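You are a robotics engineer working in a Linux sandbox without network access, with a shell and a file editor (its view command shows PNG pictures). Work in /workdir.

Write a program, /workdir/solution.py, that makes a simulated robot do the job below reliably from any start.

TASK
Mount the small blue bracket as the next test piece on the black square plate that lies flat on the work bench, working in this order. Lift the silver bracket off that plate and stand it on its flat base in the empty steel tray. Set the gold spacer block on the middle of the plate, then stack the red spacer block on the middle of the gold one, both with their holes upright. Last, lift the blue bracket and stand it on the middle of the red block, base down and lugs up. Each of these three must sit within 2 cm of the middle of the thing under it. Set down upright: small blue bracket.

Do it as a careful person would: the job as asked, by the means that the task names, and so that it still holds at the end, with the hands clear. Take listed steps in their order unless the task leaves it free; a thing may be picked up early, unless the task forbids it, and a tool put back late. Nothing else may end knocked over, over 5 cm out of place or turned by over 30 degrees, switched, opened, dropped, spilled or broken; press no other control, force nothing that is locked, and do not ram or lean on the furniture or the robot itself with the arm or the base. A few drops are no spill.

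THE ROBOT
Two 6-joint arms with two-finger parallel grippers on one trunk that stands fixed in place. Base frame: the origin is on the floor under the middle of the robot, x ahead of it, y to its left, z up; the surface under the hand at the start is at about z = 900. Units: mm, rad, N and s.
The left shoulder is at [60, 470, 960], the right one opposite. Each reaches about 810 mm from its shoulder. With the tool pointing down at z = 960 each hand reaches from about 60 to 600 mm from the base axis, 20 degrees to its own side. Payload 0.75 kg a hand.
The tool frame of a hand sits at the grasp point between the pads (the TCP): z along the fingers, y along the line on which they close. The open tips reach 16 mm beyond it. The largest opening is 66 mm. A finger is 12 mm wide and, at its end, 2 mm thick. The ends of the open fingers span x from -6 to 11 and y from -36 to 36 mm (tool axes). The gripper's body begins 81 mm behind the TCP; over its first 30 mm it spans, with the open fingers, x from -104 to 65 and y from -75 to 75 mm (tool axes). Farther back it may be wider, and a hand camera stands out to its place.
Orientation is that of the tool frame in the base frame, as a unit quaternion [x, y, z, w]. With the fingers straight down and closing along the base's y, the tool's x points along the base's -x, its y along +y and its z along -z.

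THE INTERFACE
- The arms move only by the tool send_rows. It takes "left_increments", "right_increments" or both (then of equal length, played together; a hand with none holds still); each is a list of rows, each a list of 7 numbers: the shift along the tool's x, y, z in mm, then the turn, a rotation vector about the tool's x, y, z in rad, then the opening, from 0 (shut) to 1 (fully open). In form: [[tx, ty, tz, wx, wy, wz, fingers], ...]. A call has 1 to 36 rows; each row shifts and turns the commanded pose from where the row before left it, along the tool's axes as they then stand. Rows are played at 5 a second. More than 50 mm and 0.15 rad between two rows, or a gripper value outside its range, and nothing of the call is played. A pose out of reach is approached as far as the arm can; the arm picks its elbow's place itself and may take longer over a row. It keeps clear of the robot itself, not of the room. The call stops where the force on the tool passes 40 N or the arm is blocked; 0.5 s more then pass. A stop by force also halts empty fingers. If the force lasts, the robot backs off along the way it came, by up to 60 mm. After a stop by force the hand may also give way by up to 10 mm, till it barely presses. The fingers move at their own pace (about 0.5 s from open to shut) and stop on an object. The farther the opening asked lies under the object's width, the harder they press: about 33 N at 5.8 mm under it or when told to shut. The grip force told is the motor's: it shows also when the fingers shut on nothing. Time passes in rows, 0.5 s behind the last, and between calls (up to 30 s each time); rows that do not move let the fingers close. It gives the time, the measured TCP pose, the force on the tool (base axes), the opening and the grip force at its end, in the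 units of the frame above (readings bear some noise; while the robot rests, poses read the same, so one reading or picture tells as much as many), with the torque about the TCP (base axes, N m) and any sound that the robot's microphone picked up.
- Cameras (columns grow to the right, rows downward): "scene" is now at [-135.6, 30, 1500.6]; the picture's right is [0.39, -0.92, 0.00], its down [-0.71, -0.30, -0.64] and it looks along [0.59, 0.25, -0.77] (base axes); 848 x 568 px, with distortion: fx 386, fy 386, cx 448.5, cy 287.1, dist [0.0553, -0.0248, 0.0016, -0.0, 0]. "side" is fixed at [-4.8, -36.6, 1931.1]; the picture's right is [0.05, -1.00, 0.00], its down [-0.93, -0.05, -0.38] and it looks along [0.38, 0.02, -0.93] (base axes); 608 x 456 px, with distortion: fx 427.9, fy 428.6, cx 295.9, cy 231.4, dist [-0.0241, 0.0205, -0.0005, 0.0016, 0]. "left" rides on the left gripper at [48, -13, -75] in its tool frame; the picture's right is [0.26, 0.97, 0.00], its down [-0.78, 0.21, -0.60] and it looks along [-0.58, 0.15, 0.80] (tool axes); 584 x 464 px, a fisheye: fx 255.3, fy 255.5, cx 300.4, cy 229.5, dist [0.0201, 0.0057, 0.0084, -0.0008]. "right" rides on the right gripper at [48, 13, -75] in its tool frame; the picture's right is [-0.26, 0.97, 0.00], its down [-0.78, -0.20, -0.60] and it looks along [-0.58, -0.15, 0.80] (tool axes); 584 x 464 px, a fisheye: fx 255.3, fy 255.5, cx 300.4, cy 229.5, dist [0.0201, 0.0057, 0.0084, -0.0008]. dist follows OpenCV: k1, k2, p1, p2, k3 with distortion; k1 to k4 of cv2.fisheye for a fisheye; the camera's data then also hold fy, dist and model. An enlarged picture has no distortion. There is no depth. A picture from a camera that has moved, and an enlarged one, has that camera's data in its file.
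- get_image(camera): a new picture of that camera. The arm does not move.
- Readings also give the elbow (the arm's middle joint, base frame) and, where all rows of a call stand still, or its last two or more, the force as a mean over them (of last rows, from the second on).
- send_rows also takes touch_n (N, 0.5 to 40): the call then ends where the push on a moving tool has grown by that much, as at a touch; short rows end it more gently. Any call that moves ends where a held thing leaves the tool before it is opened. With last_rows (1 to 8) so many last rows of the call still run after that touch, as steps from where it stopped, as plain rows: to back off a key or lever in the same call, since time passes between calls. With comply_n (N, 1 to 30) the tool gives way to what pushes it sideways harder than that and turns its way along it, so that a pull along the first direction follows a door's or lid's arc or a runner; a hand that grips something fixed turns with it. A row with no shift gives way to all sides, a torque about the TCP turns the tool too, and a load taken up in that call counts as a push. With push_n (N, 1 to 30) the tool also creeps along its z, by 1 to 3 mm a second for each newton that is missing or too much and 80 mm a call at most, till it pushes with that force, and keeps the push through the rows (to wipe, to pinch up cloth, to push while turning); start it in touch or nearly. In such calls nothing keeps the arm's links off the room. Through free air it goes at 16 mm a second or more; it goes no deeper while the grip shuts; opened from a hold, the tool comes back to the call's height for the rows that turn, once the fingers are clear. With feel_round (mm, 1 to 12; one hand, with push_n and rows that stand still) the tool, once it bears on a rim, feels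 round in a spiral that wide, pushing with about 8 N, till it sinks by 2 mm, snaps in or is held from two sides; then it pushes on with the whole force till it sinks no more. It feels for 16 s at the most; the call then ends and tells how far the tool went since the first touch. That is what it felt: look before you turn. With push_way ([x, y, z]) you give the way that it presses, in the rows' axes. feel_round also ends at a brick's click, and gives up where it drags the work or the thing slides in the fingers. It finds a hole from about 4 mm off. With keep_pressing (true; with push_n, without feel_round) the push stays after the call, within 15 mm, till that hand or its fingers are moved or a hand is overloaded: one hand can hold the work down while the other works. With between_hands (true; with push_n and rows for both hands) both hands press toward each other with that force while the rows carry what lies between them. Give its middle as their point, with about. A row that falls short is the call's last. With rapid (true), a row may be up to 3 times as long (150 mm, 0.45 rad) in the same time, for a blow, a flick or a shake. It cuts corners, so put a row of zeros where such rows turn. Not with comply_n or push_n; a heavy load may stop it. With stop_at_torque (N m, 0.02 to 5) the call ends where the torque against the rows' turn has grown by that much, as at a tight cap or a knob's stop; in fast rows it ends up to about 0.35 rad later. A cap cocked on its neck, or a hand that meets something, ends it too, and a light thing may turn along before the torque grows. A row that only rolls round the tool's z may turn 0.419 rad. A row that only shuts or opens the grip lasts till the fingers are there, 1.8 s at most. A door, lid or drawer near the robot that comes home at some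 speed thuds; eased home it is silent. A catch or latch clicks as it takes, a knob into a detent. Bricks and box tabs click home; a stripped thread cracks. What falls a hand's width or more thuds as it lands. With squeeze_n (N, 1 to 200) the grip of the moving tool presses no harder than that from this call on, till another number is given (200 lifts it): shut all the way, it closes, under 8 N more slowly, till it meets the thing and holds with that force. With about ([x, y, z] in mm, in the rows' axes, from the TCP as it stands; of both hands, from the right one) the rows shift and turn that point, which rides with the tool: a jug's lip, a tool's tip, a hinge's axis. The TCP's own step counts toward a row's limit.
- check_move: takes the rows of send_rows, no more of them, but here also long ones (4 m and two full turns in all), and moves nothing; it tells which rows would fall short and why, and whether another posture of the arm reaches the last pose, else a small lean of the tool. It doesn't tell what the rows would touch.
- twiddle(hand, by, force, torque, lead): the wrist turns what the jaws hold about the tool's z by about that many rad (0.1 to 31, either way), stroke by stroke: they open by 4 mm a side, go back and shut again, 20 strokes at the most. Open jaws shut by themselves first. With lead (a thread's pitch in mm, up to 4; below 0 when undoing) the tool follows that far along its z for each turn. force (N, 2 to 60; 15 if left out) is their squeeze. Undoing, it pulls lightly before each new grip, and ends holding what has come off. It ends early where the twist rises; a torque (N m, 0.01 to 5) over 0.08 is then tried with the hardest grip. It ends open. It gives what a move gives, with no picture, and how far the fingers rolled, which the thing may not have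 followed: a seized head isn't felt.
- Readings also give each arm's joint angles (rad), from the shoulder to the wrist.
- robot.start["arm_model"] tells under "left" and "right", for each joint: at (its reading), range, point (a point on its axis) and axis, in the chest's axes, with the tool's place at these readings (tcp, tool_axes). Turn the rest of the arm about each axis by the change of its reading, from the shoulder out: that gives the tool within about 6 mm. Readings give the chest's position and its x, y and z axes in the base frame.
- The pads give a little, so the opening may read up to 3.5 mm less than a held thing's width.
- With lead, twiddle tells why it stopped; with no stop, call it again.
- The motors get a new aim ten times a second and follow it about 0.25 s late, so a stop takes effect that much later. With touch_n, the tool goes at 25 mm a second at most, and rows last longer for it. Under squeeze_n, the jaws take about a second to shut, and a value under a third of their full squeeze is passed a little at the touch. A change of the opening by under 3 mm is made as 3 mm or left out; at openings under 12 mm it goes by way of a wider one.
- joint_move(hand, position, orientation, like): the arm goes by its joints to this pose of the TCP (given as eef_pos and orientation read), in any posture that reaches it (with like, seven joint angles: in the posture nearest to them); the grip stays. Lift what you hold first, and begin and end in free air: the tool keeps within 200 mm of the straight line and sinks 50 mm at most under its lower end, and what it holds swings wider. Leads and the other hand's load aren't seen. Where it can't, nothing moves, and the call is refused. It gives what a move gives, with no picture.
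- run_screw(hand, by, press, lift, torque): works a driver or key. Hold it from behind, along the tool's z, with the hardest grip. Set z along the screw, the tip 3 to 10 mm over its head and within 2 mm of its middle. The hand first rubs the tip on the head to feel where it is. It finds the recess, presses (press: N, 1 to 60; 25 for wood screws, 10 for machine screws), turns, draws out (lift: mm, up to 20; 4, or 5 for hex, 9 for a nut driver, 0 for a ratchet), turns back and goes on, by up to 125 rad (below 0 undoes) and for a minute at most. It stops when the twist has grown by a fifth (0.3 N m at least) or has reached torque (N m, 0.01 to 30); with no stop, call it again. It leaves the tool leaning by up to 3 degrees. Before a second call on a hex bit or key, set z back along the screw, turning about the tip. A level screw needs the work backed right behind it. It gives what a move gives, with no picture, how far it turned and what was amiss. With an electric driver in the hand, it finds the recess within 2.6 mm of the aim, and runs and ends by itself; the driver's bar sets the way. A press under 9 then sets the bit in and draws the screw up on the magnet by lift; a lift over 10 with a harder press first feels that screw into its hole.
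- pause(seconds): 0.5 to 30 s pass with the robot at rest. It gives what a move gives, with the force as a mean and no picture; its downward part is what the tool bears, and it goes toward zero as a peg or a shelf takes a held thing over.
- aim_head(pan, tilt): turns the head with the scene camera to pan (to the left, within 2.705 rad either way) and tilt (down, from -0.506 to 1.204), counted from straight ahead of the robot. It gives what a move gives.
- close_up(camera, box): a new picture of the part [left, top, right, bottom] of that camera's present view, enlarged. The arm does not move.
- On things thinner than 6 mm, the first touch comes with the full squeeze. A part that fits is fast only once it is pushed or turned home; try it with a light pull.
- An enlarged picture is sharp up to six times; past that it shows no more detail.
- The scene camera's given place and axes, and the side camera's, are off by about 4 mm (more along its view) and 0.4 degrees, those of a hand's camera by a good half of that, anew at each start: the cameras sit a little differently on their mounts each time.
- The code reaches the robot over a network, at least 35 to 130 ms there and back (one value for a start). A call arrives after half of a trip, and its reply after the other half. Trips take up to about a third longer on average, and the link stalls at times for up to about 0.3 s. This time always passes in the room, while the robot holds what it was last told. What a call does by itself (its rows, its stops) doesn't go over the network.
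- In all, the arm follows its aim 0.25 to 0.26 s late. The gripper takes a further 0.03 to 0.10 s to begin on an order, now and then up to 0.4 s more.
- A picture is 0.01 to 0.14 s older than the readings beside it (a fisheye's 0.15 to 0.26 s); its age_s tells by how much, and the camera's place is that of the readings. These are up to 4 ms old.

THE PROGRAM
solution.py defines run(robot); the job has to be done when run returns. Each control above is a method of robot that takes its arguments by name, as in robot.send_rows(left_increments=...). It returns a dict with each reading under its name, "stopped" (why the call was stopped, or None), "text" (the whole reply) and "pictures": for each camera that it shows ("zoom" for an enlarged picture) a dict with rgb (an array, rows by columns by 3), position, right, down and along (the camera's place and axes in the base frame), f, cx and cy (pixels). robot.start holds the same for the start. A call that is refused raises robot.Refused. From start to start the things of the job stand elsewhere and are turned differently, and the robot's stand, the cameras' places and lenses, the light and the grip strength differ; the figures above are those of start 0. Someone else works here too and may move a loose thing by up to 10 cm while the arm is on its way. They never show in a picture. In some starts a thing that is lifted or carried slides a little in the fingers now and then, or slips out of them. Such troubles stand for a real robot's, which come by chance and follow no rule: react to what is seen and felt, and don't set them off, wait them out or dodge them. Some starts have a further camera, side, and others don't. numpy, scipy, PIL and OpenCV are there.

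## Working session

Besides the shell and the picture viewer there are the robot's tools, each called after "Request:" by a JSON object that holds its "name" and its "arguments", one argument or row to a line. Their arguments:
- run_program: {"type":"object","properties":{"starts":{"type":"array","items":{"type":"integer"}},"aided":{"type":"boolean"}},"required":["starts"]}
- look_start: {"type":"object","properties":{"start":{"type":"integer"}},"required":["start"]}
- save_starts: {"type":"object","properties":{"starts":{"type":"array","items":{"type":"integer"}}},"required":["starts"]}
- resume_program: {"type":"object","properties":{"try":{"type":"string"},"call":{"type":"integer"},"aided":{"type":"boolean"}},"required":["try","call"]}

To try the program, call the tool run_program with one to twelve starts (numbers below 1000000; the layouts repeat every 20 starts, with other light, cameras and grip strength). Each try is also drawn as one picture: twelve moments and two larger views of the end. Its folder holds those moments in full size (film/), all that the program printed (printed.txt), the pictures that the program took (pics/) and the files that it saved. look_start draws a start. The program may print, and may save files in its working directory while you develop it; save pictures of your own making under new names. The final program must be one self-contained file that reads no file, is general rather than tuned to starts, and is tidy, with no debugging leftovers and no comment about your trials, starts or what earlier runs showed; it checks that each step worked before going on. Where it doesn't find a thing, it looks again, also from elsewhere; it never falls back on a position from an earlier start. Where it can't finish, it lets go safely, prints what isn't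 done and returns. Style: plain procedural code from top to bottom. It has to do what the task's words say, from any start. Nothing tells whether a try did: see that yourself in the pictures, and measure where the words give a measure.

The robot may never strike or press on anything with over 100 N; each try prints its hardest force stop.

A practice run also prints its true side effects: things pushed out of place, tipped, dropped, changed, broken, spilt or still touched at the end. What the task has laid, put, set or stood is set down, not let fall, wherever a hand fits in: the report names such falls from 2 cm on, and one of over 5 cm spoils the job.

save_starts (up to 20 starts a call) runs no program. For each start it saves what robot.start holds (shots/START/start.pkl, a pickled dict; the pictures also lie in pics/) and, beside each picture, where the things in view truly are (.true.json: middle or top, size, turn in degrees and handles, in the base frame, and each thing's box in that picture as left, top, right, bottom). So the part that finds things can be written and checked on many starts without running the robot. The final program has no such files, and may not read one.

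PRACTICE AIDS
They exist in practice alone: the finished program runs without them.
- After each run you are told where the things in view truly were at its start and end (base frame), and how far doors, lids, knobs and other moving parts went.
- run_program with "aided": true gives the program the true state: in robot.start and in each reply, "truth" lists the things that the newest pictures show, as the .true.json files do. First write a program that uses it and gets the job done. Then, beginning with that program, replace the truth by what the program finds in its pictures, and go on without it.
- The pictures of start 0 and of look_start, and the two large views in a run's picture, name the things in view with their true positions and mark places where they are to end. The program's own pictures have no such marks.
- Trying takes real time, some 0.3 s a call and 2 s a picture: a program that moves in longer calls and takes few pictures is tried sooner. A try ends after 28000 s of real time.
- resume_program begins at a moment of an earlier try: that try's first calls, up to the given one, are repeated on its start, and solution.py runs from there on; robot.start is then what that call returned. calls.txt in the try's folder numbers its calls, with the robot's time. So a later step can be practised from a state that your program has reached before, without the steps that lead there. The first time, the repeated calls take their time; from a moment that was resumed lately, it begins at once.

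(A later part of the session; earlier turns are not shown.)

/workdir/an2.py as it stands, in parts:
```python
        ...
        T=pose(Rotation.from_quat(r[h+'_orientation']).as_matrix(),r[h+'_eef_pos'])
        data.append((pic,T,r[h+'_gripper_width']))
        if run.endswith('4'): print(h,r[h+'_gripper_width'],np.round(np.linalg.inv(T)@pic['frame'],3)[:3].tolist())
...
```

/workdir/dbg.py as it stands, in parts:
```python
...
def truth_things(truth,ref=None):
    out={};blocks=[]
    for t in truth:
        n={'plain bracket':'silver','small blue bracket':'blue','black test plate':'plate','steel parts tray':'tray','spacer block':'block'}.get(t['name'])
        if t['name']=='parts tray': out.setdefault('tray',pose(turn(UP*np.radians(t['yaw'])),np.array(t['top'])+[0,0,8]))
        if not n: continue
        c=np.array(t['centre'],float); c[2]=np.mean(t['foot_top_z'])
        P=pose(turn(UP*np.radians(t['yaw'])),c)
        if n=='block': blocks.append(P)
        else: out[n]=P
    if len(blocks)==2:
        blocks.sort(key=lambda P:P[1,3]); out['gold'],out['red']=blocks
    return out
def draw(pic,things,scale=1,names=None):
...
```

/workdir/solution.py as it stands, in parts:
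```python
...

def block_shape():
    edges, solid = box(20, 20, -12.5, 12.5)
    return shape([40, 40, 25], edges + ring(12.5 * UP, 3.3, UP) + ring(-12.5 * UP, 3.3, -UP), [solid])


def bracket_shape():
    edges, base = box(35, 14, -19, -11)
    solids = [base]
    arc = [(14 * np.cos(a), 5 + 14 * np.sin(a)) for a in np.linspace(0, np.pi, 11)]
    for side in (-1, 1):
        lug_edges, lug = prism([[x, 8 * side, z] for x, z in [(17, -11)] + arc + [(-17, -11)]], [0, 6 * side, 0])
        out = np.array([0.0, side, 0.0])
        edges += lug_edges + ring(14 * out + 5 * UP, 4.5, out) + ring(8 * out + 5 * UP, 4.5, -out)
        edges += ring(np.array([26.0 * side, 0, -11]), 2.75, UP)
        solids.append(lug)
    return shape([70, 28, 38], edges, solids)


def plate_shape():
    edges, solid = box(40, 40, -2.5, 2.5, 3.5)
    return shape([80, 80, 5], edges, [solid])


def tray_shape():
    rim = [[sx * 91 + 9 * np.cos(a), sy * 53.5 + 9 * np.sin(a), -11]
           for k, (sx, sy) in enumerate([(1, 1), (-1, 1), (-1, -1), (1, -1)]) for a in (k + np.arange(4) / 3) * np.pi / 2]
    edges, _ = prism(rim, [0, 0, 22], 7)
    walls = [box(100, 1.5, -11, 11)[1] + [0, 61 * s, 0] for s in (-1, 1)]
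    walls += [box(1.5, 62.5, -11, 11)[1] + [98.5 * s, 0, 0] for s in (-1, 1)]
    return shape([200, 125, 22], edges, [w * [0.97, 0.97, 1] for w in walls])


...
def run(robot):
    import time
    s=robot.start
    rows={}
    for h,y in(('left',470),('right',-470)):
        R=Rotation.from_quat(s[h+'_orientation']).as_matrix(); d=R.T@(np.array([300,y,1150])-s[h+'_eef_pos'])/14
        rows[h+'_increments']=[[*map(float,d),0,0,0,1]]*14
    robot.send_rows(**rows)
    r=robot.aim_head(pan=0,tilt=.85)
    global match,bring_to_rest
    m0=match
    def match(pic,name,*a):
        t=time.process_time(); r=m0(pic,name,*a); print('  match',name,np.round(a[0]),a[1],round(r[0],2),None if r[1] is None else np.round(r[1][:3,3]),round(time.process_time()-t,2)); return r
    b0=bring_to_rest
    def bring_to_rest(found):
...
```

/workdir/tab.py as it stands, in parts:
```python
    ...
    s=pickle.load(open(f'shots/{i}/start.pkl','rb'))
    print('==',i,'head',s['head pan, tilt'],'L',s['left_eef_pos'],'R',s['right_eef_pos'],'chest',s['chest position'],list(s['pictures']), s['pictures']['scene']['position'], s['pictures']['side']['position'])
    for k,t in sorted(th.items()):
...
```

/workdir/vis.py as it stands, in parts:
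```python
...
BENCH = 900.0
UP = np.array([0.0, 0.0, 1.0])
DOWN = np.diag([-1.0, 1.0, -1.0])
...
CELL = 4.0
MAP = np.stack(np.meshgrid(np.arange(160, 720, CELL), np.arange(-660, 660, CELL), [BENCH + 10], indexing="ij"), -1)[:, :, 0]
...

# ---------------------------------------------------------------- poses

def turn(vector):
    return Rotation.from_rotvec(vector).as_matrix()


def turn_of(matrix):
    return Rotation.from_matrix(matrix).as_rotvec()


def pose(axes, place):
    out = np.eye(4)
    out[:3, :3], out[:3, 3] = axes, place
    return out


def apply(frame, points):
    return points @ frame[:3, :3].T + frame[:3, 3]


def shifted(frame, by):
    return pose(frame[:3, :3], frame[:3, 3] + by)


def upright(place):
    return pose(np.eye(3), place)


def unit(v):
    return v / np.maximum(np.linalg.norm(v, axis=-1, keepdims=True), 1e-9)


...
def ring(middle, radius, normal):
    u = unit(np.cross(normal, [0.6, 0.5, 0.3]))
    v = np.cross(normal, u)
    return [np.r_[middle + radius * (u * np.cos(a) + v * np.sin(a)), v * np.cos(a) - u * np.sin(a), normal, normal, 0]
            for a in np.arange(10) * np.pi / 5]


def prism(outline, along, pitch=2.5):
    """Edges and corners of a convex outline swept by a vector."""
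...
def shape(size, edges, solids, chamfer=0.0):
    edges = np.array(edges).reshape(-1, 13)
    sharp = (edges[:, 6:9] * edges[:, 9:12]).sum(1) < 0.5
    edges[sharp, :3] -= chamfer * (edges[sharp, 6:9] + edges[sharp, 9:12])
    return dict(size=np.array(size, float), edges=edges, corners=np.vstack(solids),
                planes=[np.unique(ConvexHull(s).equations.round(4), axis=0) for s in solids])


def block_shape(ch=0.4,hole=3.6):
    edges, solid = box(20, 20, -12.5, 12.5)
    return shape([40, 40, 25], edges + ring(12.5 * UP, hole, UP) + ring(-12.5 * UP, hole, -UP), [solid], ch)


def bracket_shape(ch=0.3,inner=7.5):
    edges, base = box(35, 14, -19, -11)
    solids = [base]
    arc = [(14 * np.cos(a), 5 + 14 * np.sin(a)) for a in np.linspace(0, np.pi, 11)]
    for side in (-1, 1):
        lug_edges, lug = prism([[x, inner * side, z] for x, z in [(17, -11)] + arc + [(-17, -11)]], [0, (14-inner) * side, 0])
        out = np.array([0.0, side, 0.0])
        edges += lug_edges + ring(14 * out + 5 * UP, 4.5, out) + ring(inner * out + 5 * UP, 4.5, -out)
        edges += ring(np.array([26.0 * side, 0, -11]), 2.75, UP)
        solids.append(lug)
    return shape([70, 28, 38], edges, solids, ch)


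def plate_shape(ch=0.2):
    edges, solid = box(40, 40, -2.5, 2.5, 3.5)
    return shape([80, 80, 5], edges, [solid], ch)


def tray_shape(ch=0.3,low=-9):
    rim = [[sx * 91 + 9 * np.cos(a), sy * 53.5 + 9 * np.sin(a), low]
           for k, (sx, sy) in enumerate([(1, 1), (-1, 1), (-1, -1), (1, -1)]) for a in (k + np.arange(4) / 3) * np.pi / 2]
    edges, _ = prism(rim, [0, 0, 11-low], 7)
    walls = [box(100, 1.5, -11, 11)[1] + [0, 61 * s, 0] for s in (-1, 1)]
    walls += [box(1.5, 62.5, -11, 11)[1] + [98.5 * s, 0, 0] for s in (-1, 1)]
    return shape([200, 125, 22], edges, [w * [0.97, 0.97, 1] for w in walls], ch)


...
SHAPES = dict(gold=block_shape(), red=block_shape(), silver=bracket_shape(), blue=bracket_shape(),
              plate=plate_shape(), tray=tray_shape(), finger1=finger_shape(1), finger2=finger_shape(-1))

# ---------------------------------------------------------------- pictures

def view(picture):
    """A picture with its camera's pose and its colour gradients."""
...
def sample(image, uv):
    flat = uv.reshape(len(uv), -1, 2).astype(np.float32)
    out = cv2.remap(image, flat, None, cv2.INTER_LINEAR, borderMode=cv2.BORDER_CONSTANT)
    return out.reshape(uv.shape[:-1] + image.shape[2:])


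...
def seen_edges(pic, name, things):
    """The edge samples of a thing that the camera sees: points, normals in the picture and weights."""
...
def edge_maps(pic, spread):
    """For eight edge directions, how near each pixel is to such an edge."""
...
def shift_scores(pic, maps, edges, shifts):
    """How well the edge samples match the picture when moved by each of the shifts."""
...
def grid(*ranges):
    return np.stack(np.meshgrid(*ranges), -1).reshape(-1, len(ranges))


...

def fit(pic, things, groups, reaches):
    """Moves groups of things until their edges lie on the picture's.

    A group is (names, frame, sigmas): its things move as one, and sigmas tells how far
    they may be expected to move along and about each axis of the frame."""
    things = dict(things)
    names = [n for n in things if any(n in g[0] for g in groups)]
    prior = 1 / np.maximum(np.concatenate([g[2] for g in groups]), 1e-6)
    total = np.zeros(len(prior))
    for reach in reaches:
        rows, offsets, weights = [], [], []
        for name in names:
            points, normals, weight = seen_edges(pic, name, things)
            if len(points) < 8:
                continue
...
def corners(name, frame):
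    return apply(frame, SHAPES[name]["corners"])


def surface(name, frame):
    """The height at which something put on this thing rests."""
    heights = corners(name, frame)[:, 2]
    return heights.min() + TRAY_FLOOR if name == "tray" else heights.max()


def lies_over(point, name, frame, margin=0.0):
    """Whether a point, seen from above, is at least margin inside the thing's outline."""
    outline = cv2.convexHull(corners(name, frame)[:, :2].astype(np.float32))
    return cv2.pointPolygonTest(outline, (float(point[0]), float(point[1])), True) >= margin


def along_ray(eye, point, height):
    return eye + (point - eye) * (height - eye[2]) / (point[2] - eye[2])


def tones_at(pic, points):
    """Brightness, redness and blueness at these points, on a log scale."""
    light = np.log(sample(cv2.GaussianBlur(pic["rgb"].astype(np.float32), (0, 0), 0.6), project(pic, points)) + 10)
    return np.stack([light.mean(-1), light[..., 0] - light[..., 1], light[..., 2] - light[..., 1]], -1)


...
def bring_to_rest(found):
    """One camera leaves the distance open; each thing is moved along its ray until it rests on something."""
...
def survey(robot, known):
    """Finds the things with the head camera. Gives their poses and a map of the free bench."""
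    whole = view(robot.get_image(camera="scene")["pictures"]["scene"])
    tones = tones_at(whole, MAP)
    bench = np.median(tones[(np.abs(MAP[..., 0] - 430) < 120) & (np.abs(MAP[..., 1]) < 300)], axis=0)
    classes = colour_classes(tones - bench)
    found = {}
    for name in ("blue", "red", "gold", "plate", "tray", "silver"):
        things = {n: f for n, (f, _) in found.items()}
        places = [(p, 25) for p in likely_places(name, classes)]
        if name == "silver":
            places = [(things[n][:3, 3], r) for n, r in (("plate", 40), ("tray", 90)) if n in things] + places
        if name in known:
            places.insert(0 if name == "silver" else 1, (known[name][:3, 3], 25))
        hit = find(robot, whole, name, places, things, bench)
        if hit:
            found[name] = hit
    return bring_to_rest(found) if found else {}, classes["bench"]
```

```bash
cd /workdir; python3 - <<'E'
s=open('vis.py').read()
s=s.replace("def block_shape(ch=0.4,hole=3.6):","def block_shape():").replace("ring(12.5 * UP, hole, UP) + ring(-12.5 * UP, hole, -UP), [solid], ch)","ring(12.5 * UP, 3.3, UP) + ring(-12.5 * UP, 3.3, -UP), [solid], 0.45)")
s=s.replace("def bracket_shape(ch=0.3,inner=7.5):","def bracket_shape():").replace("[[x, inner * side, z]","[[x, 7.2 * side, z]").replace("[0, (14-inner) * side, 0])","[0, 6.8 * side, 0])").replace("ring(inner * out","ring(7.2 * out").replace("return shape([70, 28, 38], edges, solids, ch)","return shape([70, 28, 38], edges, solids, 0.2)")
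s=s.replace("def plate_shape(ch=0.2):","def plate_shape():").replace("return shape([80, 80, 5], edges, [solid], ch)","return shape([80, 80, 5], edges, [solid], 0.1)")
s=s.replace("def tray_shape(ch=0.3,low=-9):","def tray_shape():").replace("np.sin(a), low]","np.sin(a), -9.7]").replace("prism(rim, [0, 0, 11-low], 7)","prism(rim, [0, 0, 20.7], 7)").replace("for w in walls], ch)","for w in walls], 0.5)")
s=s.replace("edges=edges, corners=np.vstack(solids),","edges=edges, solids=solids, corners=np.vstack(solids),")
s=s.replace('''    return bring_to_rest(found) if found else {}, classes["bench"]
''','''    things = bring_to_rest(found) if found else {}
    free = classes["bench"].astype(np.uint8)
    for name, frame in things.items():
        shadow = np.array([along_ray(whole["frame"][:3, 3], p, BENCH + 10) for p in corners(name, frame)])
        outline = cv2.convexHull(np.rint(map_cell(shadow)).astype(np.int32))
        cv2.polylines(cv2.fillConvexPoly(free, outline, 1), [outline], True, 1, 5)
    free = np.pad(cv2.medianBlur(free, 3)[1:-1, 1:-1], 1)
    return things, CELL * cv2.distanceTransform(free, cv2.DIST_L2, 5)
''')
s=s.replace('''Gives their poses and a map of the free bench."""''','''Gives their poses, and a map of the distance to all else."""''')
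s=s.replace('''def tones_at(''','''def map_cell(points):
    return (points[..., 1::-1] - MAP[0, 0, 1::-1]) / CELL


def tones_at(''')
open('vis.py','w').write(s)
E
cat > act.py <<'E'


# ---------------------------------------------------------------- the arms

FULL_OPENING = 66.0
REACH = 0.965
STEPS = (("silver", "tray"), ("gold", "plate"), ("red", "gold"), ("blue", "red"))
TITLES = dict(silver="silver bracket", tray="steel tray", gold="gold block", plate="black plate",
              red="red block", blue="blue bracket")


def wrap(angle):
    return (angle + np.pi) % (2 * np.pi) - np.pi


def tool_axes(heading, lean, roll=0.0):
    """The tool's axes when its fingers lean from straight down toward a heading."""
    angles = np.stack(np.broadcast_arrays(heading, -np.asarray(lean), roll), -1)
    return (Rotation.from_euler("ZYX", angles.reshape(-1, 3)).as_matrix() @ DOWN).reshape(angles.shape[:-1] + (3, 3))


def bearing(arm, place):
    return np.arctan2(place[..., 1] - arm["shoulder"][1], place[..., 0] - arm["shoulder"][0])


def to_numbers(arm, frame):
    """A tool pose as place, heading, lean and roll; the heading runs on as the wrist turns."""
    heading, pitch, roll = Rotation.from_matrix(frame[:3, :3] @ DOWN).as_euler("ZYX")
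    ahead = bearing(arm, frame[:3, 3])
    return np.r_[frame[:3, 3], ahead + wrap(heading - ahead), -pitch, roll]


def to_pose(numbers):
    return pose(tool_axes(*numbers[3:]), numbers[:3])


def note(arm, reply):
    hand = arm["hand"]
    arm["read"] = pose(Rotation.from_quat(reply[hand + "_orientation"]).as_matrix(), reply[hand + "_eef_pos"])
    arm["width"] = reply[hand + "_gripper_width"]


def new_arm(robot, hand):
    model = robot.start["arm_model"][hand]
    shoulder, elbow, wrist = np.array(model["point"])[[1, 3, 5]]
    arm = dict(hand=hand, shoulder=robot.start["chest position"] + shoulder @ np.array(robot.start["chest axes"]),
               upper=np.linalg.norm(elbow - shoulder), fore=np.linalg.norm(wrist - elbow),
               tool=np.linalg.norm(model["tcp"] - wrist), error=np.zeros((2, 3)), doubt=DOUBT_FIRST,
               opening=FULL_OPENING, held=None, grip=None)
    note(arm, robot.start)
    arm["command"] = arm["read"]
    return arm


def corrected(arm, frame, sign=1):
    """From a pose as the motors read it to the true one, or back. The error turns with the arm's bearing."""
    shift, twist = sign * arm["error"] @ turn(bearing(arm, frame[:3, 3]) * UP).T
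    return pose(turn(twist) @ frame[:3, :3], frame[:3, 3] + shift)


def tool_pose(arm):
    return corrected(arm, arm["read"])


def wrist_offset(arm, axes, place):
    return place - arm["tool"] * axes[..., 2] - arm["shoulder"]


def within_reach(arm, numbers):
    """The pose, drawn toward the shoulder as far as needed for the arm to reach it."""
    offset = wrist_offset(arm, tool_axes(*numbers[3:]), numbers[:3])
    most = np.sqrt((0.98 * (arm["upper"] + arm["fore"])) ** 2 - offset[2] ** 2)
    return numbers - np.r_[unit(offset[:2]) * max(np.linalg.norm(offset[:2]) - most, 0), np.zeros(4)]


def strain(arm, axes, place):
    """How awkward tool poses are for the arm; infinite beyond its reach or its wrist's range."""
    offset = wrist_offset(arm, axes, place + 12 * UP)
    span = np.linalg.norm(offset, axis=-1)
    outward = unit(offset * [1, 1, 0])
    slope = np.arcsin(offset[..., 2] / span) - np.arccos(np.clip(
        (arm["fore"] ** 2 + span ** 2 - arm["upper"] ** 2) / (2 * arm["fore"] * span), -1, 1))
    forearm = np.cos(slope)[..., None] * outward + np.sin(slope)[..., None] * UP
    hinge = unit(np.cross(forearm, axes[..., 2]))
    bend, swivel, spin = (np.arccos(np.clip((a * b).sum(-1), -1, 1)) for a, b in (
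        (forearm, axes[..., 2]), (hinge, np.cross(UP, outward)), (hinge, axes[..., 1])))
    stretch = span / (arm["upper"] + arm["fore"])
    lean = np.arctan2(-axes[..., 2, 0], -axes[..., 2, 2])
    cost = ((np.maximum(stretch - 0.86, 0) / 0.05) ** 2 + (spin / 1.2) ** 2 + (swivel / 0.8) ** 2
            + (np.maximum(0.7 - bend, 0) / 0.2) ** 2 + ((lean - 0.25) / 0.28) ** 2)
    fine = (stretch < REACH) & (bend > 0.3) & (bend < 2.05) & (swivel < 1.4) & (spin < 2.75)
    return np.where(fine, cost, np.inf)


def play(robot, arm, path):
    """Moves through true poses, given as numbers. The command keeps its present lead over the soft joints."""
    lead = to_numbers(arm, arm["command"]) - to_numbers(arm, arm["read"])
    lead = np.clip(lead, -LEAD, LEAD)
    last = to_numbers(arm, arm["command"])
    poses = []
    for numbers in path:
        goal = to_numbers(arm, corrected(arm, to_pose(numbers), -1)) + lead
        count = int(max(np.linalg.norm(goal[:3] - last[:3]) / 32, np.abs(goal[3:] - last[3:]).sum() / 0.14)) + 1
        poses += [to_pose(n) for n in np.linspace(last, goal, count + 1)[1:]]
        last = goal
    poses.append(poses[-1])
    for start in range(0, len(poses), 36):
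        rows = []
        for frame in poses[start:start + 36]:
            step = np.linalg.inv(arm["command"]) @ frame
            rows.append(np.r_[step[:3, 3], turn_of(step[:3, :3]), arm["opening"] / FULL_OPENING].tolist())
            arm["command"] = frame
        reply = robot.send_rows(**{arm["hand"] + "_increments": rows})
        note(arm, reply)
        if reply["stopped"]:
            arm["command"] = arm["read"]
            raise Trouble(f"the {arm['hand']} arm was stopped: {reply['stopped']}")


def settle(robot, arm, goal, within=2.0, tries=5):
    """Moves to a true pose, making up for what the joints lag."""
    numbers = within_reach(arm, to_numbers(arm, goal))
    for _ in range(tries):
        play(robot, arm, [numbers])
        miss = np.abs(to_numbers(arm, tool_pose(arm)) - numbers)
        if miss[:3].max() < within and miss[3:].max() < 0.015 * within:
            return


def set_fingers(robot, arm, opening):
    arm["opening"] = opening
    note(arm, robot.send_rows(**{arm["hand"] + "_increments": [[0, 0, 0, 0, 0, 0, opening / FULL_OPENING]] * 2}))


# ---------------------------------------------------------------- keeping clear

def hand_points(opening):
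    """Points on the fingers and the gripper's body, in the tool's frame."""
    sections = ((16, -6, 11, 3), (6, -6, 13, 7), (-6, -7, 15, 11), (-20, -8, 19, 16), (-36, -9, 23, 24),
                (-44, -10, 27, 36), (-62, -10, 27, 38))
    fingers = [[x, side * (opening / 2 + y), z] for z, back, front, thick in sections
               for x in np.linspace(back, front, 3) for y in (0, thick) for side in (-1, 1)]
    return np.vstack([fingers, grid(np.linspace(-104, 65, 10), np.linspace(-75, 75, 9), [-81])])


def obstacles(things, leave_out):
    """Each solid part as an upright box: middle, axes and half sizes seen from above, and its top."""
    boxes = []
    for name in set(things) - {leave_out}:
        for solid in SHAPES[name]["solids"]:
            points = apply(things[name], solid)
            middle, size, angle = cv2.minAreaRect(points[:, :2].astype(np.float32))
            boxes.append((np.array(middle), turn(np.radians(angle) * UP)[:2, :2], np.array(size) / 2, points[:, 2].max()))
    return boxes


def beside(points, obstacle):
    middle, axes, half, _ = obstacle
    return np.linalg.norm(np.maximum(np.abs((points[..., :2] - middle) @ axes) - half, 0), axis=-1)


def crowding(points, boxes, room, floor):
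    """A cost for how near the points come to what stands higher than the floor; infinite where they would touch."""
    gap = min([np.maximum(beside(points, b), points[:, 2] - b[3]).min() for b in boxes if b[3] > floor + 2] + [20])
    low = points[points[:, 2] < BENCH + 18]
    on_clutter = len(low) > 0 and sample(room, map_cell(low)).min() < CELL
    if gap < 2.5 or points[:, 2].min() < floor - 1:
        return np.inf
    return (max(14 - gap, 0) / 3.5) ** 2 + 5 * on_clutter


def travel(robot, arm, things, goal, margin):
    """Rises, then crosses the bench to above the goal, passing over everything by the margin."""
    points = hand_points(max(arm["width"], arm["opening"]))
    if arm["held"]:
        points = np.vstack([points, apply(arm["grip"], SHAPES[arm["held"]]["edges"][::3, :3])])
    start, end = to_numbers(arm, tool_pose(arm)), to_numbers(arm, goal)
    count = int(max(np.linalg.norm(end[:3] - start[:3]) / 26, np.abs(end[3:] - start[3:]).sum() / 0.12)) + 2
    path = np.linspace(start, end, count)
    boxes = obstacles(things, arm["held"])
    for numbers in path:
        swept = apply(to_pose(within_reach(arm, numbers)), points)
        under = np.max([np.where(beside(swept, b) < 22, b[3], BENCH + CLUTTER) for b in boxes], axis=0)
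        needed = numbers[2] + (under + margin - swept[:, 2]).max()
        numbers[2] = needed if arm["held"] else max(needed, numbers[2])
    path[-1, 2] = max(path[-1, 2], end[2])
    steps = np.arange(count)
    path[:, 2] = (path[:, 2] - 14 * np.abs(steps[:, None] - steps)).max(1)
    if path[0, 2] > start[2] + 3:
        settle(robot, arm, to_pose(path[0]), 5, 3)
    play(robot, arm, [within_reach(arm, numbers) for numbers in path[1:]])
    arm["doubt"] = np.maximum(arm["doubt"], DOUBT_MOVED)


def park(robot, arm, things):
    """Takes the hand up and to its own side, out of the head camera's way."""
    goal = pose(DOWN, arm["shoulder"] + [240, 0, 170])
    if np.linalg.norm(arm["read"][:3, 3] - goal[:3, 3]) < 40:
        return
    here = to_numbers(arm, tool_pose(arm))
    if here[2] < BENCH + 150:
        settle(robot, arm, shifted(tool_pose(arm), 30 * UP), 8, 2)
        here[2] = BENCH + 160
        play(robot, arm, [within_reach(arm, here)])
    play(robot, arm, [to_numbers(arm, goal)])


# ---------------------------------------------------------------- looking with the hand's camera

def look(robot, arm, things, names):
    """Matches the hand's picture with the known things, which tells where the hand truly is and how it holds.

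    Gives the support of the named things together, and how much of them is in view."""
    pic = view(robot.get_image(camera=arm["hand"])["pictures"][arm["hand"]])
    tool, held = tool_pose(arm), arm["held"]
    pic["frame"] = tool @ np.linalg.inv(arm["read"]) @ pic["frame"]
    scene = dict(things, finger1=tool @ upright([0, arm["width"] / 2, 0]), finger2=tool @ upright([0, -arm["width"] / 2, 0]))
    maps = edge_maps(pic, 3)
    if held:
        scene[held] = tool @ arm["grip"]
        scene = match_held(pic, maps, scene, held, tool)
        arm["grip"] = np.linalg.inv(tool) @ scene[held]
    resting = [n for n in things if n != held]
    shift, twist = arm["doubt"]
    world = (resting, upright(tool[:3, 3]), [shift] * 3 + [twist] * 3)
    trials = [scene]
    if shift > DOUBT_NEAR[0]:
        edges = [np.concatenate(part) for part in zip(*[seen_edges(pic, n, scene) for n in names])]
        span = np.linspace(-2.5 * shift, 2.5 * shift, 21)
        shifts = grid(span, span, span[2::4])
        if len(edges[0]) > 30:
            scores = shift_scores(pic, maps, [e[::1 + len(e) // 150] for e in edges], shifts)
            best = shifts[(scores - 0.01 * ((shifts / shift) ** 2).sum(1)).argmax()]
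            moved = {**scene, **{n: shifted(scene[n], best) for n in resting}}
            trials.append(fit(pic, moved, [world], (8, 6, 4, 4), names))
    trials = [fit(pic, trial, [world], (10, 8, 6, 4, 3, 3)) for trial in trials]
    scene = max(trials, key=lambda t: sum(np.prod(support(pic, n, t)) for n in resting))
    anchor = next(n for n in resting if n != names[0])
    scene = fit(pic, scene, [(resting, world[1], np.array(world[2]) / 2),
                             (names[:1], upright(scene[names[0]][:3, 3]), [1, 1, 0, 0, 0, 0.03])], (4, 3, 3))
    shares, amounts = np.array([support(pic, n, scene) for n in names]).T
    share = shares @ amounts / max(amounts.sum(), 1e-9)
    if share > MATCHED:
        back = things[anchor] @ np.linalg.inv(scene[anchor])
        things[names[0]] = back @ scene[names[0]]
        true = back @ tool
        error = np.array([true[:3, 3] - arm["read"][:3, 3], turn_of(true[:3, :3] @ arm["read"][:3, :3].T)])
        arm["error"], arm["doubt"] = error @ turn(bearing(arm, arm["read"][:3, 3]) * UP), DOUBT_NEAR
    return share, amounts.sum()


def match_held(pic, maps, scene, name, tool):
    """Finds how the thing sits between the pads; it can slide along them and swing about them."""
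    shifts = grid(np.arange(-16, 17, 2.0), [-2, 0, 2], np.arange(-16, 17, 2.0)) @ tool[:3, :3].T
    trials = []
    for swing in np.arange(-0.4, 0.41, 0.1):
        frame = pose(turn(swing * tool[:3, 1]) @ scene[name][:3, :3], scene[name][:3, 3])
        scores = shift_scores(pic, maps, [e[::2] for e in seen_edges(pic, name, {**scene, name: frame})], shifts)
        trials.append((scores.max(), shifted(frame, shifts[scores.argmax()])))
    frames = [scene[name]] + [f for _, f in sorted(trials, key=lambda t: -t[0])[:2]]
    fits = [fit(pic, {**scene, name: f}, [([name], pose(tool[:3, :3], f[:3, 3]), [3, 2, 3, 0.015, 0.08, 0.015])],
                (10, 8, 6, 4, 4, 3)) for f in frames]
    shares = np.array([support(pic, name, f)[0] for f in fits])
    return fits[(shares + [0.04, 0, 0]).argmax()]


# ---------------------------------------------------------------- planning

HEADINGS = np.radians(np.arange(-180, 180, 10))
LEANS = np.radians(np.arange(-45, 51, 5))


def tool_place(name, axes, middle, bottom):
    """Where the tool must be to have the thing's middle between its pads and its tips just off the ground."""
    tips = np.maximum(*[-(axes @ [x, 0, 16])[..., 2] for x in (-6, 11)])
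    place = middle - axes @ [2.5, 0, 7]
    place[..., 2] = bottom + tips + (5 if name in ("gold", "red") else 9)
    return place


def grasps(name, frame):
    """Ways to take the thing by two flat sides: tool pose, width there, and the lean at which it will stand upright."""
    size = SHAPES[name]["size"]
    ups = [frame[:3, 2], -frame[:3, 2]] if name in ("gold", "red") else [frame[:3, 2]]
    for k, side in ((0, 1), (0, -1), (1, 1), (1, -1)):
        across = side * frame[:3, k]
        if size[k] > 50 or abs(across[2]) > 0.4:
            continue
        heading = np.arctan2(-across[0], across[1])
        for lean in LEANS:
            axes = tool_axes(heading, lean, np.arcsin(across[2]))
            tool = pose(axes, tool_place(name, axes, frame[:3, 3], corners(name, frame)[:, 2].min()))
            for up in ups:
                standing = np.arctan2(-up @ axes[:, 0], -up @ axes[:, 2])
                if LEANS[0] - 0.02 < standing < LEANS[-1] + 0.02:
                    yield tool, size[k], int(np.abs(LEANS - standing).argmin())


def strain_table(arm, name, spots):
    """The strain of standing the thing at each spot, for each heading and lean."""
    axes = tool_axes(HEADINGS[:, None], LEANS)[None].repeat(len(spots), 0)
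    spots = np.array(spots).reshape(-1, 1, 1, 3)
    places = tool_place(name, axes, spots, spots[..., 2])
    return strain(arm, axes, places), axes, places


def best_set_down(job, name, table, lean, opening, extra):
    """The cheapest spot and heading with room for the hand: cost, spot's index and heading."""
    costs, axes, places = table
    costs = costs[..., lean] + extra
    boxes = obstacles(job["things"], name)
    best = (np.inf, None, None)
    for index in np.argsort(costs, axis=None)[:150]:
        i, j = np.unravel_index(index, costs.shape)
        if costs[i, j] >= best[0]:
            break
        tool = pose(axes[i, j, lean], places[i, j, lean])
        points = apply(tool, hand_points(opening))
        floor = points[:42, 2].min() - (5 if name in ("gold", "red") else 9)
        best = min(best, (costs[i, j] + crowding(points, boxes, job["room"], floor), i, HEADINGS[j]), key=lambda b: b[0])
    return best


def goal_spots(things, under):
    """Where a thing may stand on this one, each with a cost."""
    frame = things[under]
    offsets = grid(np.arange(-45, 46, 15.0), [-8.0, 0, 8], [0]) if under == "tray" else np.zeros((1, 3))
    spots = apply(frame, offsets)
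    spots[:, 2] = surface(under, frame)
    return spots, ((offsets / [30, 8, 1]) ** 2).sum(1)


def free_spots(job, name):
    """Places on the bare bench with room for the thing and a hand."""
    spots = MAP[::6, ::6][job["room"][::6, ::6] > 45] - 10 * UP
    spots = spots[np.abs(spots[:, 1]) < 400]
    for other, frame in job["things"].items():
        if other != name:
            spots = spots[np.array([not lies_over(s, other, frame, -55) for s in spots], bool)]
    return spots


def plan(job, name, under):
    """Chooses hand, grasp and set-down. What no one hand can bring all the way is passed on by way of the bench."""
    things, arms = job["things"], job["arms"]
    frame, boxes = things[name], obstacles(things, name)
    floor = corners(name, frame)[:, 2].min()
    halts = free_spots(job, name)
    at_halts = {hand: strain_table(arm, name, halts) for hand, arm in arms.items()}
    onward = np.zeros((len(halts), len(HEADINGS)))
    direct = {}
    if under:
        spots, spot_costs = goal_spots(things, under)
        for hand, arm in arms.items():
            table = strain_table(arm, name, spots)
            direct[hand] = [best_set_down(job, name, table, k, min(SHAPES[name]["size"][1] + 24, FULL_OPENING), spot_costs[:, None]) for k in range(len(LEANS))]
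        onward = np.min([(at_halts[h][0] + [d[0] for d in direct[h]]).min(2) for h in arms], axis=0)
        quarters = range(4) if name in ("gold", "red") else (0, 2)
        onward = RELAY_COST + np.min([np.roll(onward, q * len(HEADINGS) // 4, 1) for q in quarters], axis=0)
    onward = onward + np.linalg.norm(halts - frame[:3, 3], axis=1)[:, None] / 200
    best = dict(cost=np.inf)
    for hand, arm in arms.items():
        for tool, width, lean in grasps(name, frame):
            cost = strain(arm, tool[:3, :3], tool[:3, 3])
            if cost >= best["cost"]:
                continue
            options = []
            for gap, narrow in ((13, 0), (8, 2)):
                points = hand_points(width + 2 * gap)
                swept = np.vstack([apply(tool, points - [0, 0, back]) for back in (0, 15, 30)])
                options.append((narrow + crowding(swept, boxes, job["room"], floor), width + 2 * gap))
            cost, opening = cost + min(options)[0], min(options)[1]
            choice = dict(hand=hand, grip=np.linalg.inv(tool) @ frame, width=width, opening=opening)
            if under and cost + direct[hand][lean][0] < best["cost"]:
                rest, i, heading = direct[hand][lean]
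                best = dict(choice, cost=cost + rest, under=under, spot=spots[i], heading=heading)
            if cost + onward.min(initial=np.inf) < best["cost"]:
                rest, i, heading = best_set_down(job, name, at_halts[hand], lean, opening, onward)
                if cost + rest < best["cost"]:
                    best = dict(choice, cost=cost + rest, under=None, spot=halts[i], heading=heading)
    if best["cost"] == np.inf:
        raise Trouble(f"no hand can take the {TITLES[name]} to its place")
    return best


# ---------------------------------------------------------------- taking and setting down

def check_hold(arm, width):
    if abs(arm["width"] - width + 1) > 4.5:
        raise Trouble(f"the {TITLES[arm['held']]} is not between the pads")


def take(robot, arm, things, name, way):
    """Closes in on the thing, looking again at each stage, and grips it."""
    def grasp(back):
        return things[name] @ np.linalg.inv(way["grip"]) @ upright([0, 0, -back])

    def confirm():
        if look(robot, arm, things, [name])[0] < MATCHED:
            raise Trouble(f"the {TITLES[name]} is not where it was seen")

    arm["opening"] = way["opening"]
    travel(robot, arm, things, shifted(grasp(55), 30 * UP), 45)
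    confirm()
    settle(robot, arm, grasp(48), 4, 3)
    confirm()
    settle(robot, arm, grasp(12), 3, 3)
    confirm()
    settle(robot, arm, grasp(0), 1.5, 4)
    confirm()
    miss = (np.linalg.inv(tool_pose(arm)) @ grasp(0))[:3, 3]
    if np.linalg.norm(miss) > 7:
        raise Trouble(f"the hand does not get to the {TITLES[name]}")
    set_fingers(robot, arm, 0)
    grip = np.linalg.inv(tool_pose(arm)) @ things[name]
    k = np.abs(grip[1, :3]).argmax()
    arm["held"] = name
    arm["grip"] = pose(turn(np.cross(grip[:3, k] * np.sign(grip[1, k]), [0, 1, 0])) @ grip[:3, :3], grip[:3, 3] * [1, 0, 1])
    check_hold(arm, way["width"])


def standing_pose(arm, spot, heading):
    """The tool's pose that stands the held thing upright on the spot."""
    name, grip = arm["held"], arm["grip"]
    up = grip[:3, 2] * (1 if name in ("silver", "blue") else -np.sign(grip[2, 2]))
    axes = tool_axes(heading, np.arctan2(-up[0], -up[2]), np.arcsin(up[1]))
    return pose(axes, spot + SHAPES[name]["size"][2] / 2 * UP - axes @ grip[:3, 3])


def set_down(robot, arm, things, way):
    """Carries the held thing over its spot, lines it up by sight, lowers it till it bears, and lets go."""
    name, under = arm["held"], way["under"]
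    marks = [n for n in ("red", "gold", "plate") if n != name and under and under != "tray"
             and lies_over(way["spot"], n, things[n])] or [under] * bool(under) or [n for n in things if n != name]
    offset = way["spot"] - things[under][:3, 3] if under else None

    def goal(height):
        spot = things[under][:3, 3] + offset if under else way["spot"]
        return standing_pose(arm, spot + height * UP, way["heading"])

    def confirm():
        check_hold(arm, way["width"])
        share, amount = look(robot, arm, things, marks)
        if under and amount > 10 and share < MATCHED:
            raise Trouble(f"the {TITLES[under]} is not where it was seen")

    travel(robot, arm, things, goal(18), 16)
    confirm()
    settle(robot, arm, goal(18), 4, 2)
    confirm()
    settle(robot, arm, goal(7), 2, 4)
    confirm()
    lower(robot, arm, goal(0))
    set_fingers(robot, arm, way["opening"])
    things[name] = tool_pose(arm) @ arm["grip"]
    arm["held"] = None


def lower(robot, arm, goal):
    """Goes down to the pose and a little on, until what is under the thing holds the soft arm back."""
    numbers = to_numbers(arm, goal)
    pressed = 0.0
    for _ in range(7):
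        before = tool_pose(arm)[2, 3]
        step = np.clip(before - numbers[2] + 2, 3, 10)
        play(robot, arm, [np.r_[numbers[:2], before - step, numbers[3:]]])
        after = tool_pose(arm)[2, 3]
        pressed = pressed + step - (before - after) if after < numbers[2] + 3 else 0.0
        if pressed > 5:
            return


# ---------------------------------------------------------------- the job

def in_place(things, name, under):
    frame, base = things[name], things[under]
    stands = frame[2, 2] if name in ("silver", "blue") else abs(frame[2, 2])
    rests = abs(corners(name, frame)[:, 2].min() - surface(under, base)) < 2
    if under == "tray":
        return stands > 0.99 and rests and all(lies_over(p, under, base) for p in corners(name, frame))
    return stands > 0.99 and rests and np.linalg.norm((frame - base)[:2, 3]) < 10


def run(robot):
    job = dict(things={}, arms={hand: new_arm(robot, hand) for hand in ("left", "right")})
    robot.aim_head(pan=0.0, tilt=0.85)
    for _ in range(14):
        try:
            for arm in job["arms"].values():
                park(robot, arm, job["things"])
            job["things"], job["room"] = survey(robot, job["things"])
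            things = job["things"]
            if len(things) < len(TITLES):
                print("missing", set(TITLES) - set(things))
                return
            left = [(name, under) for name, under in STEPS if not in_place(things, name, under)]
            if not left:
                print("Done: the silver bracket stands in the tray, and the blue one on the stack.")
                return
            name, under = left[0]
            way = plan(job, name, under)
            arm = job["arms"][way["hand"]]
            take(robot, arm, things, name, way)
            set_down(robot, arm, things, way)
        except Trouble as trouble:
            print(trouble)
            for arm in job["arms"].values():
                if arm["held"]:
                    if arm["width"] > 15:
                        return
                    set_fingers(robot, arm, FULL_OPENING)
                    arm["held"] = None
E
python3 - <<'E'
s=open('/workdir/vis.py').read()
s=s.replace("def fit(pic, things, groups, reaches):","def fit(pic, things, groups, reaches, judged=None):")
s=s.replace("names = [n for n in things if any(n in g[0] for g in groups)]","names = judged or [n for n in things if any(n in g[0] for g in groups)]")
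s=s.replace('''

# ---------------------------------------------------------------- poses
''','''MATCHED = 0.4
CLUTTER = 12.0
RELAY_COST = 5.0
LEAD = np.array([20, 20, 40, 0.1, 0.1, 0.1])
DOUBT_FIRST, DOUBT_MOVED, DOUBT_NEAR = np.array([[12, 0.07], [7, 0.025], [2, 0.01]])


class Trouble(Exception):
    """A step did not go as planned."""


# ---------------------------------------------------------------- poses
''')
open('/workdir/vis.py','w').write(s)
E
cat > wrapdbg.py <<'E'


# ======== debug wrapper
import time, pickle, traceback
_run = run
_L = open('log.txt','w')
def P(*a): print(*a,file=_L,flush=True)
_S = dict(t=0,truth=None,k=0,recs=[])
np.set_printoptions(precision=1,suppress=True,linewidth=220)
class _R:
    def __init__(s,r): s._r=r; s.start=r.start; s.Refused=r.Refused; s.n=0
    def __getattr__(s,n):
        f=getattr(s._r,n)
        def g(**kw):
            r=f(**kw); s.n+=1; _S['n']=s.n
            if 't' in r: _S['t']=r['t']; _S['reply']=r
            if 'truth' in r: _S['truth']=r['truth']
            if r.get('pictures'): _S['pic']=list(r['pictures'].values())[0]
            if n=='send_rows':
                h='left' if 'left_increments' in kw else 'right'
                extra=[l for l in r['text'].split('\n') if not l.startswith(('t:','left_','right_','chest','head','left joints','right joints'))]
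                if r['stopped'] or extra: P('   !!',r['stopped'],extra)
            return r
        return g
def _wrap(name,after):
    f=globals()[name]
    def g(*a,**k):
        t=time.process_time(); r=f(*a,**k); after(r,a,time.process_time()-t); return r
    globals()[name]=g
def _n(arm,T): 
    v=to_numbers(arm,T); return np.r_[v[:3],np.degrees(v[3:])]
def _tr(): 
    return [(t['name'][:6],t['centre'],t['yaw'],t['tilt']) for t in (_S['truth'] or []) if t['name'] in ('plain bracket','small blue bracket','spacer block','black test plate','steel parts tray')]
def _a_play(r,a,dt):
    arm=a[1]; rep=_S['reply']
    P(f"  #{_S['n']} t{_S['t']:.0f} play {arm['hand'][0]} n{len(a[2])} goal",_n(arm,to_pose(a[2][-1])),'miss',_n(arm,tool_pose(arm))-_n(arm,to_pose(a[2][-1])),'lead',(arm['command']-arm['read'])[:3,3],'F',np.array(rep[arm['hand']+'_force']),'w',arm['width'])
_wrap('play',_a_play)
def _a_survey(r,a,dt):
    P(f"#{_S['n']} t{_S['t']:.0f} SURVEY cpu {dt:.1f}",{n:(np.round(f[:3,3]).astype(int).tolist(),int(np.degrees(np.arctan2(f[1,0],f[0,0]))),int(np.degrees(np.arccos(np.clip(f[2,2],-1,1))))) for n,f in r[0].items()})
    if _S['truth']: P('   truth',_tr())
_wrap('survey',_a_survey)
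def _a_rest(th,a,dt):
    found=a[0]
    ims=[cv2.resize(draw(p,th),(636,428)) for n,(f,p) in found.items()]
    ims+=[ims[0]*0]*(6-len(ims))
    cv2.imwrite(f"d{_S['n']:03d}_survey.jpg",np.vstack([np.hstack(ims[:3]),np.hstack(ims[3:])]))
    P('   sup',{n:round(support(p,n,th)[0],2) for n,(f,p) in found.items()},'dz',{n:round(float(f[2,3]-th[n][2,3])) for n,(f,p) in found.items()})
_wrap('bring_to_rest',_a_rest)
def _a_plan(r,a,dt):
    arm=a[0]['arms'][r['hand']]
    P(f"PLAN {a[1]}->{a[2]} cpu {dt:.1f}",{k:(np.round(v,1) if not isinstance(v,(str,type(None))) else v) for k,v in r.items() if k!='grip'},'pick',_n(arm,a[0]['things'][a[1]]@np.linalg.inv(r['grip'])))
_wrap('plan',_a_plan)
_sup=support
def support(pic,n,th):
    _S['last']=(pic,th); return _sup(pic,n,th)
_look=look
def look(robot,arm,things,names,*x):
    import copy
    pre=dict(arm=copy.deepcopy(arm),things=copy.deepcopy(things),names=names,x=x)
    t=time.process_time(); r=_look(robot,arm,things,names,*x); dt=time.process_time()-t
    pic,sc=_S['last']
    pre.update(pic={k:v for k,v in _S['pic'].items() if k!='rgb'},jpg=cv2.imencode('.png',_S['pic']['rgb'])[1],n=_S['n'],truth=_S['truth'])
    _S['recs'].append(pre)
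    cv2.imwrite(f"d{_S['n']:03d}_look.jpg",draw(pic,sc,1.5))
    g=''
    if arm['held']:
        G=arm['grip']; g=f"grip {G[:3,3]} up {np.degrees(np.arctan2(-G[0,2],-G[2,2])):.1f} {np.degrees(np.arcsin(G[1,2])):.1f} bottom {corners(arm['held'],tool_pose(arm)@G)[:,2].min():.1f}"
    P(f" #{_S['n']} look {names} -> {np.round(r,2).tolist()} cpu {dt:.1f} err",arm['error'][0],np.degrees(arm['error'][1]),{n[:2]:'%.2f/%.0f'%_sup(pic,n,sc) for n in things if _sup(pic,n,sc)[1]>0},'d',things[names[0]][:3,3]-pre['things'][names[0]][:3,3],g)
    return r
def _a_fing(r,a,dt):
    P(f"  #{_S['n']} fingers {a[2]} -> {a[1]['width']}", 'tool',_n(a[1],tool_pose(a[1])))
    if _S['truth']: P('   truth',_tr())
_wrap('set_fingers',_a_fing)
_print=print
def print(*a,**k):
    if 'file' not in k: _print('SAYS',*a,file=_L)
    _print(*a,**k)
def run(robot):
    try: _run(_R(robot))
    except Exception:
        P(traceback.format_exc()); raise
    finally:
        P('END t',_S['t']); pickle.dump(_S['recs'],open('looks.pkl','wb'))
E
cat > build.sh <<'E'
#!/bin/bash
cd /workdir; cat vis.py act.py > core.py
if [ "$1" = final ]; then cp core.py solution.py; else (cat core.py; echo; grep -v '^from vis' dbg.py; cat wrapdbg.py) > solution.py; fi
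E
chmod +x build.sh; ./build.sh
cat > t_plan.py <<'E'
import json,pickle,time,sys
from core import *
import dbg
np.set_printoptions(precision=0,suppress=True,linewidth=200)
class R: pass
for s in range(20):
    r=R(); r.start=pickle.load(open(f'shots/{s}/start.pkl','rb'))
    th={}
    T=[]
    for c in('side','scene','left','right'):
        for t in json.load(open(f'shots/{s}/pics/000_{c}.true.json'))['things']:
            t.pop('box',0)
            if t not in T: T.append(t)
    th=dbg.truth_things(T)
    room=np.zeros(MAP.shape[:2],np.float32); px=th['plate'][0,3]; ex={415:280}.get(int(px),px-190)
    room[:]=np.minimum(MAP[...,0]-ex,px+80-MAP[...,0]).clip(0)
    job=dict(things=th,room=room,arms={h:new_arm(r,h) for h in('left','right')})
    out=f'{s:2d} '
    for name,under in STEPS:
        for k in range(3):
            t=time.time()
            try: w=plan(job,name,under)
            except Trouble as e: out+='FAIL '; break
            arm=job['arms'][w['hand']]; n=to_numbers(arm,th[name]@np.linalg.inv(w['grip']))
            arm['held']=name; arm['grip']=w['grip']; T=standing_pose(arm,w['spot'],w['heading']); arm['held']=None
            d1=np.linalg.norm(wrist_offset(arm,tool_axes(*n[3:]),n[:3])); d2=np.linalg.norm(wrist_offset(arm,T[:3,:3],T[:3,3]))
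            th[name]=T@w['grip']
            out+=f"{name[0]}:{w['hand'][0].upper()} c{w['cost']:.0f} l{np.degrees(n[4]):.0f} d{d1:.0f}/{d2:.0f} o{w['opening']:.0f}"+(' | ' if w['under'] else f" via{w['spot'][:2]} ")
            if w['under']: break
    print(out,round(time.time()-t,1))
E
python3 t_plan.py
```

```text
 0 s:L c5 l25 d490/553 o54 | g:L c0 l10 d411/505 o66 | r:L c0 l15 d352/496 o66 | b:L c6 l25 d431/472 o44 |  0.1
 1 s:R c1 l15 d495/286 o54 | g:R c1 l10 d399/496 o66 | r:R c1 l25 d527/451 o66 | b:L c7 l10 d512/516 o54 via[304.  12.] b:R c0 l15 d521/499 o54 |  0.1
 2 s:R c3 l25 d546/410 o54 | g:R c1 l20 d352/536 o66 | r:L c7 l15 d447/499 o66 via[352.  36.] r:R c1 l25 d521/526 o66 | b:L c10 l40 d536/566 o54 |  0.1
 3 s:R c1 l15 d488/319 o54 | g:R c0 l15 d375/470 o66 | r:R c2 l25 d539/443 o66 | b:R c9 l35 d582/420 o54 |  0.1
 4 s:R c5 l30 d565/449 o54 | g:R c2 l25 d478/553 o66 | r:L c4 l30 d373/555 o66 | b:L c6 l30 d475/565 o54 |  0.1
 5 s:R c1 l15 d488/370 o54 | g:R c1 l15 d445/470 o66 | r:R c1 l20 d542/461 o66 | b:L c7 l10 d471/505 o54 via[280.  12.] b:R c0 l15 d510/491 o54 |  0.1
 6 s:L c7 l15 d526/530 o54 via[280. -36.] s:R c0 l15 d470/397 o54 | g:L c0 l15 d457/511 o66 | r:L c1 l15 d395/519 o66 | b:L c1 l15 d403/530 o54 |  0.1
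 7 s:R c1 l15 d481/330 o54 | g:R c1 l10 d376/480 o66 | r:R c4 l30 d564/418 o66 | b:R c6 l25 d579/448 o54 |  0.1
 8 s:R c1 l20 d529/344 o54 | g:R c0 l15 d470/522 o66 | r:R c4 l30 d561/476 o66 | b:L c11 l25 d564/515 o54 via[352. -12.] b:R c1 l20 d511/523 o54 |  0.1
 9 s:R c1 l20 d530/314 o54 | g:R c0 l15 d504/530 o66 | r:R c3 l30 d553/484 o66 | b:L c6 l30 d477/565 o54 |  0.1
10 s:R c1 l15 d496/385 o54 | g:R c1 l15 d361/479 o66 | r:R c1 l20 d521/471 o66 | b:L c7 l10 d489/516 o54 via[304.  12.] b:R c0 l15 d521/500 o54 |  0.1
11 s:R c4 l25 d564/369 o54 | g:R c2 l25 d532/539 o66 | r:L c6 l30 d405/570 o66 | b:L c7 l35 d457/561 o54 |  0.1
12 s:L c7 l30 d512/560 o54 | g:L c2 l15 d456/527 o66 | r:L c1 l15 d400/535 o66 | b:L c2 l15 d491/546 o54 |  0.1
13 s:R c1 l10 d465/389 o54 | g:R c0 l15 d334/433 o66 | r:L c6 l15 d517/507 o66 via[328.  12.] r:R c0 l15 d525/443 o66 | b:R c3 l25 d549/420 o54 |  0.1
14 s:L c16 l35 d581/520 o54 via[376. -60.] s:R c1 l15 d518/460 o54 | g:L c6 l30 d462/557 o56 | r:L c5 l30 d359/564 o66 | b:L c6 l35 d453/556 o54 |  0.1
15 s:R c5 l25 d572/421 o54 | g:R c3 l25 d458/547 o66 | r:L c5 l30 d349/561 o66 | b:L c6 l30 d447/570 o54 |  0.1
16 s:R c1 l20 d525/364 o54 | g:R c0 l15 d427/524 o66 | r:L c6 l15 d440/477 o66 via[304.  36.] r:R c0 l20 d518/514 o66 | b:L c7 l30 d375/570 o54 |  0.1
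17 s:R c5 l25 d575/405 o54 | g:L c2 l15 d535/531 o66 | r:L c0 l20 d376/522 o66 | b:L c2 l20 d439/533 o54 |  0.1
18 s:L c7 l10 d520/516 o54 via[304.  12.] s:R c0 l15 d520/407 o54 | g:L c5 l15 d361/492 o66 | r:L c0 l15 d315/500 o66 | b:L c0 l15 d403/512 o54 |  0.1
19 s:L c8 l30 d481/566 o54 | g:L c0 l15 d500/503 o66 | r:L c0 l15 d362/511 o66 | b:L c0 l15 d449/522 o54 |  0.1
```

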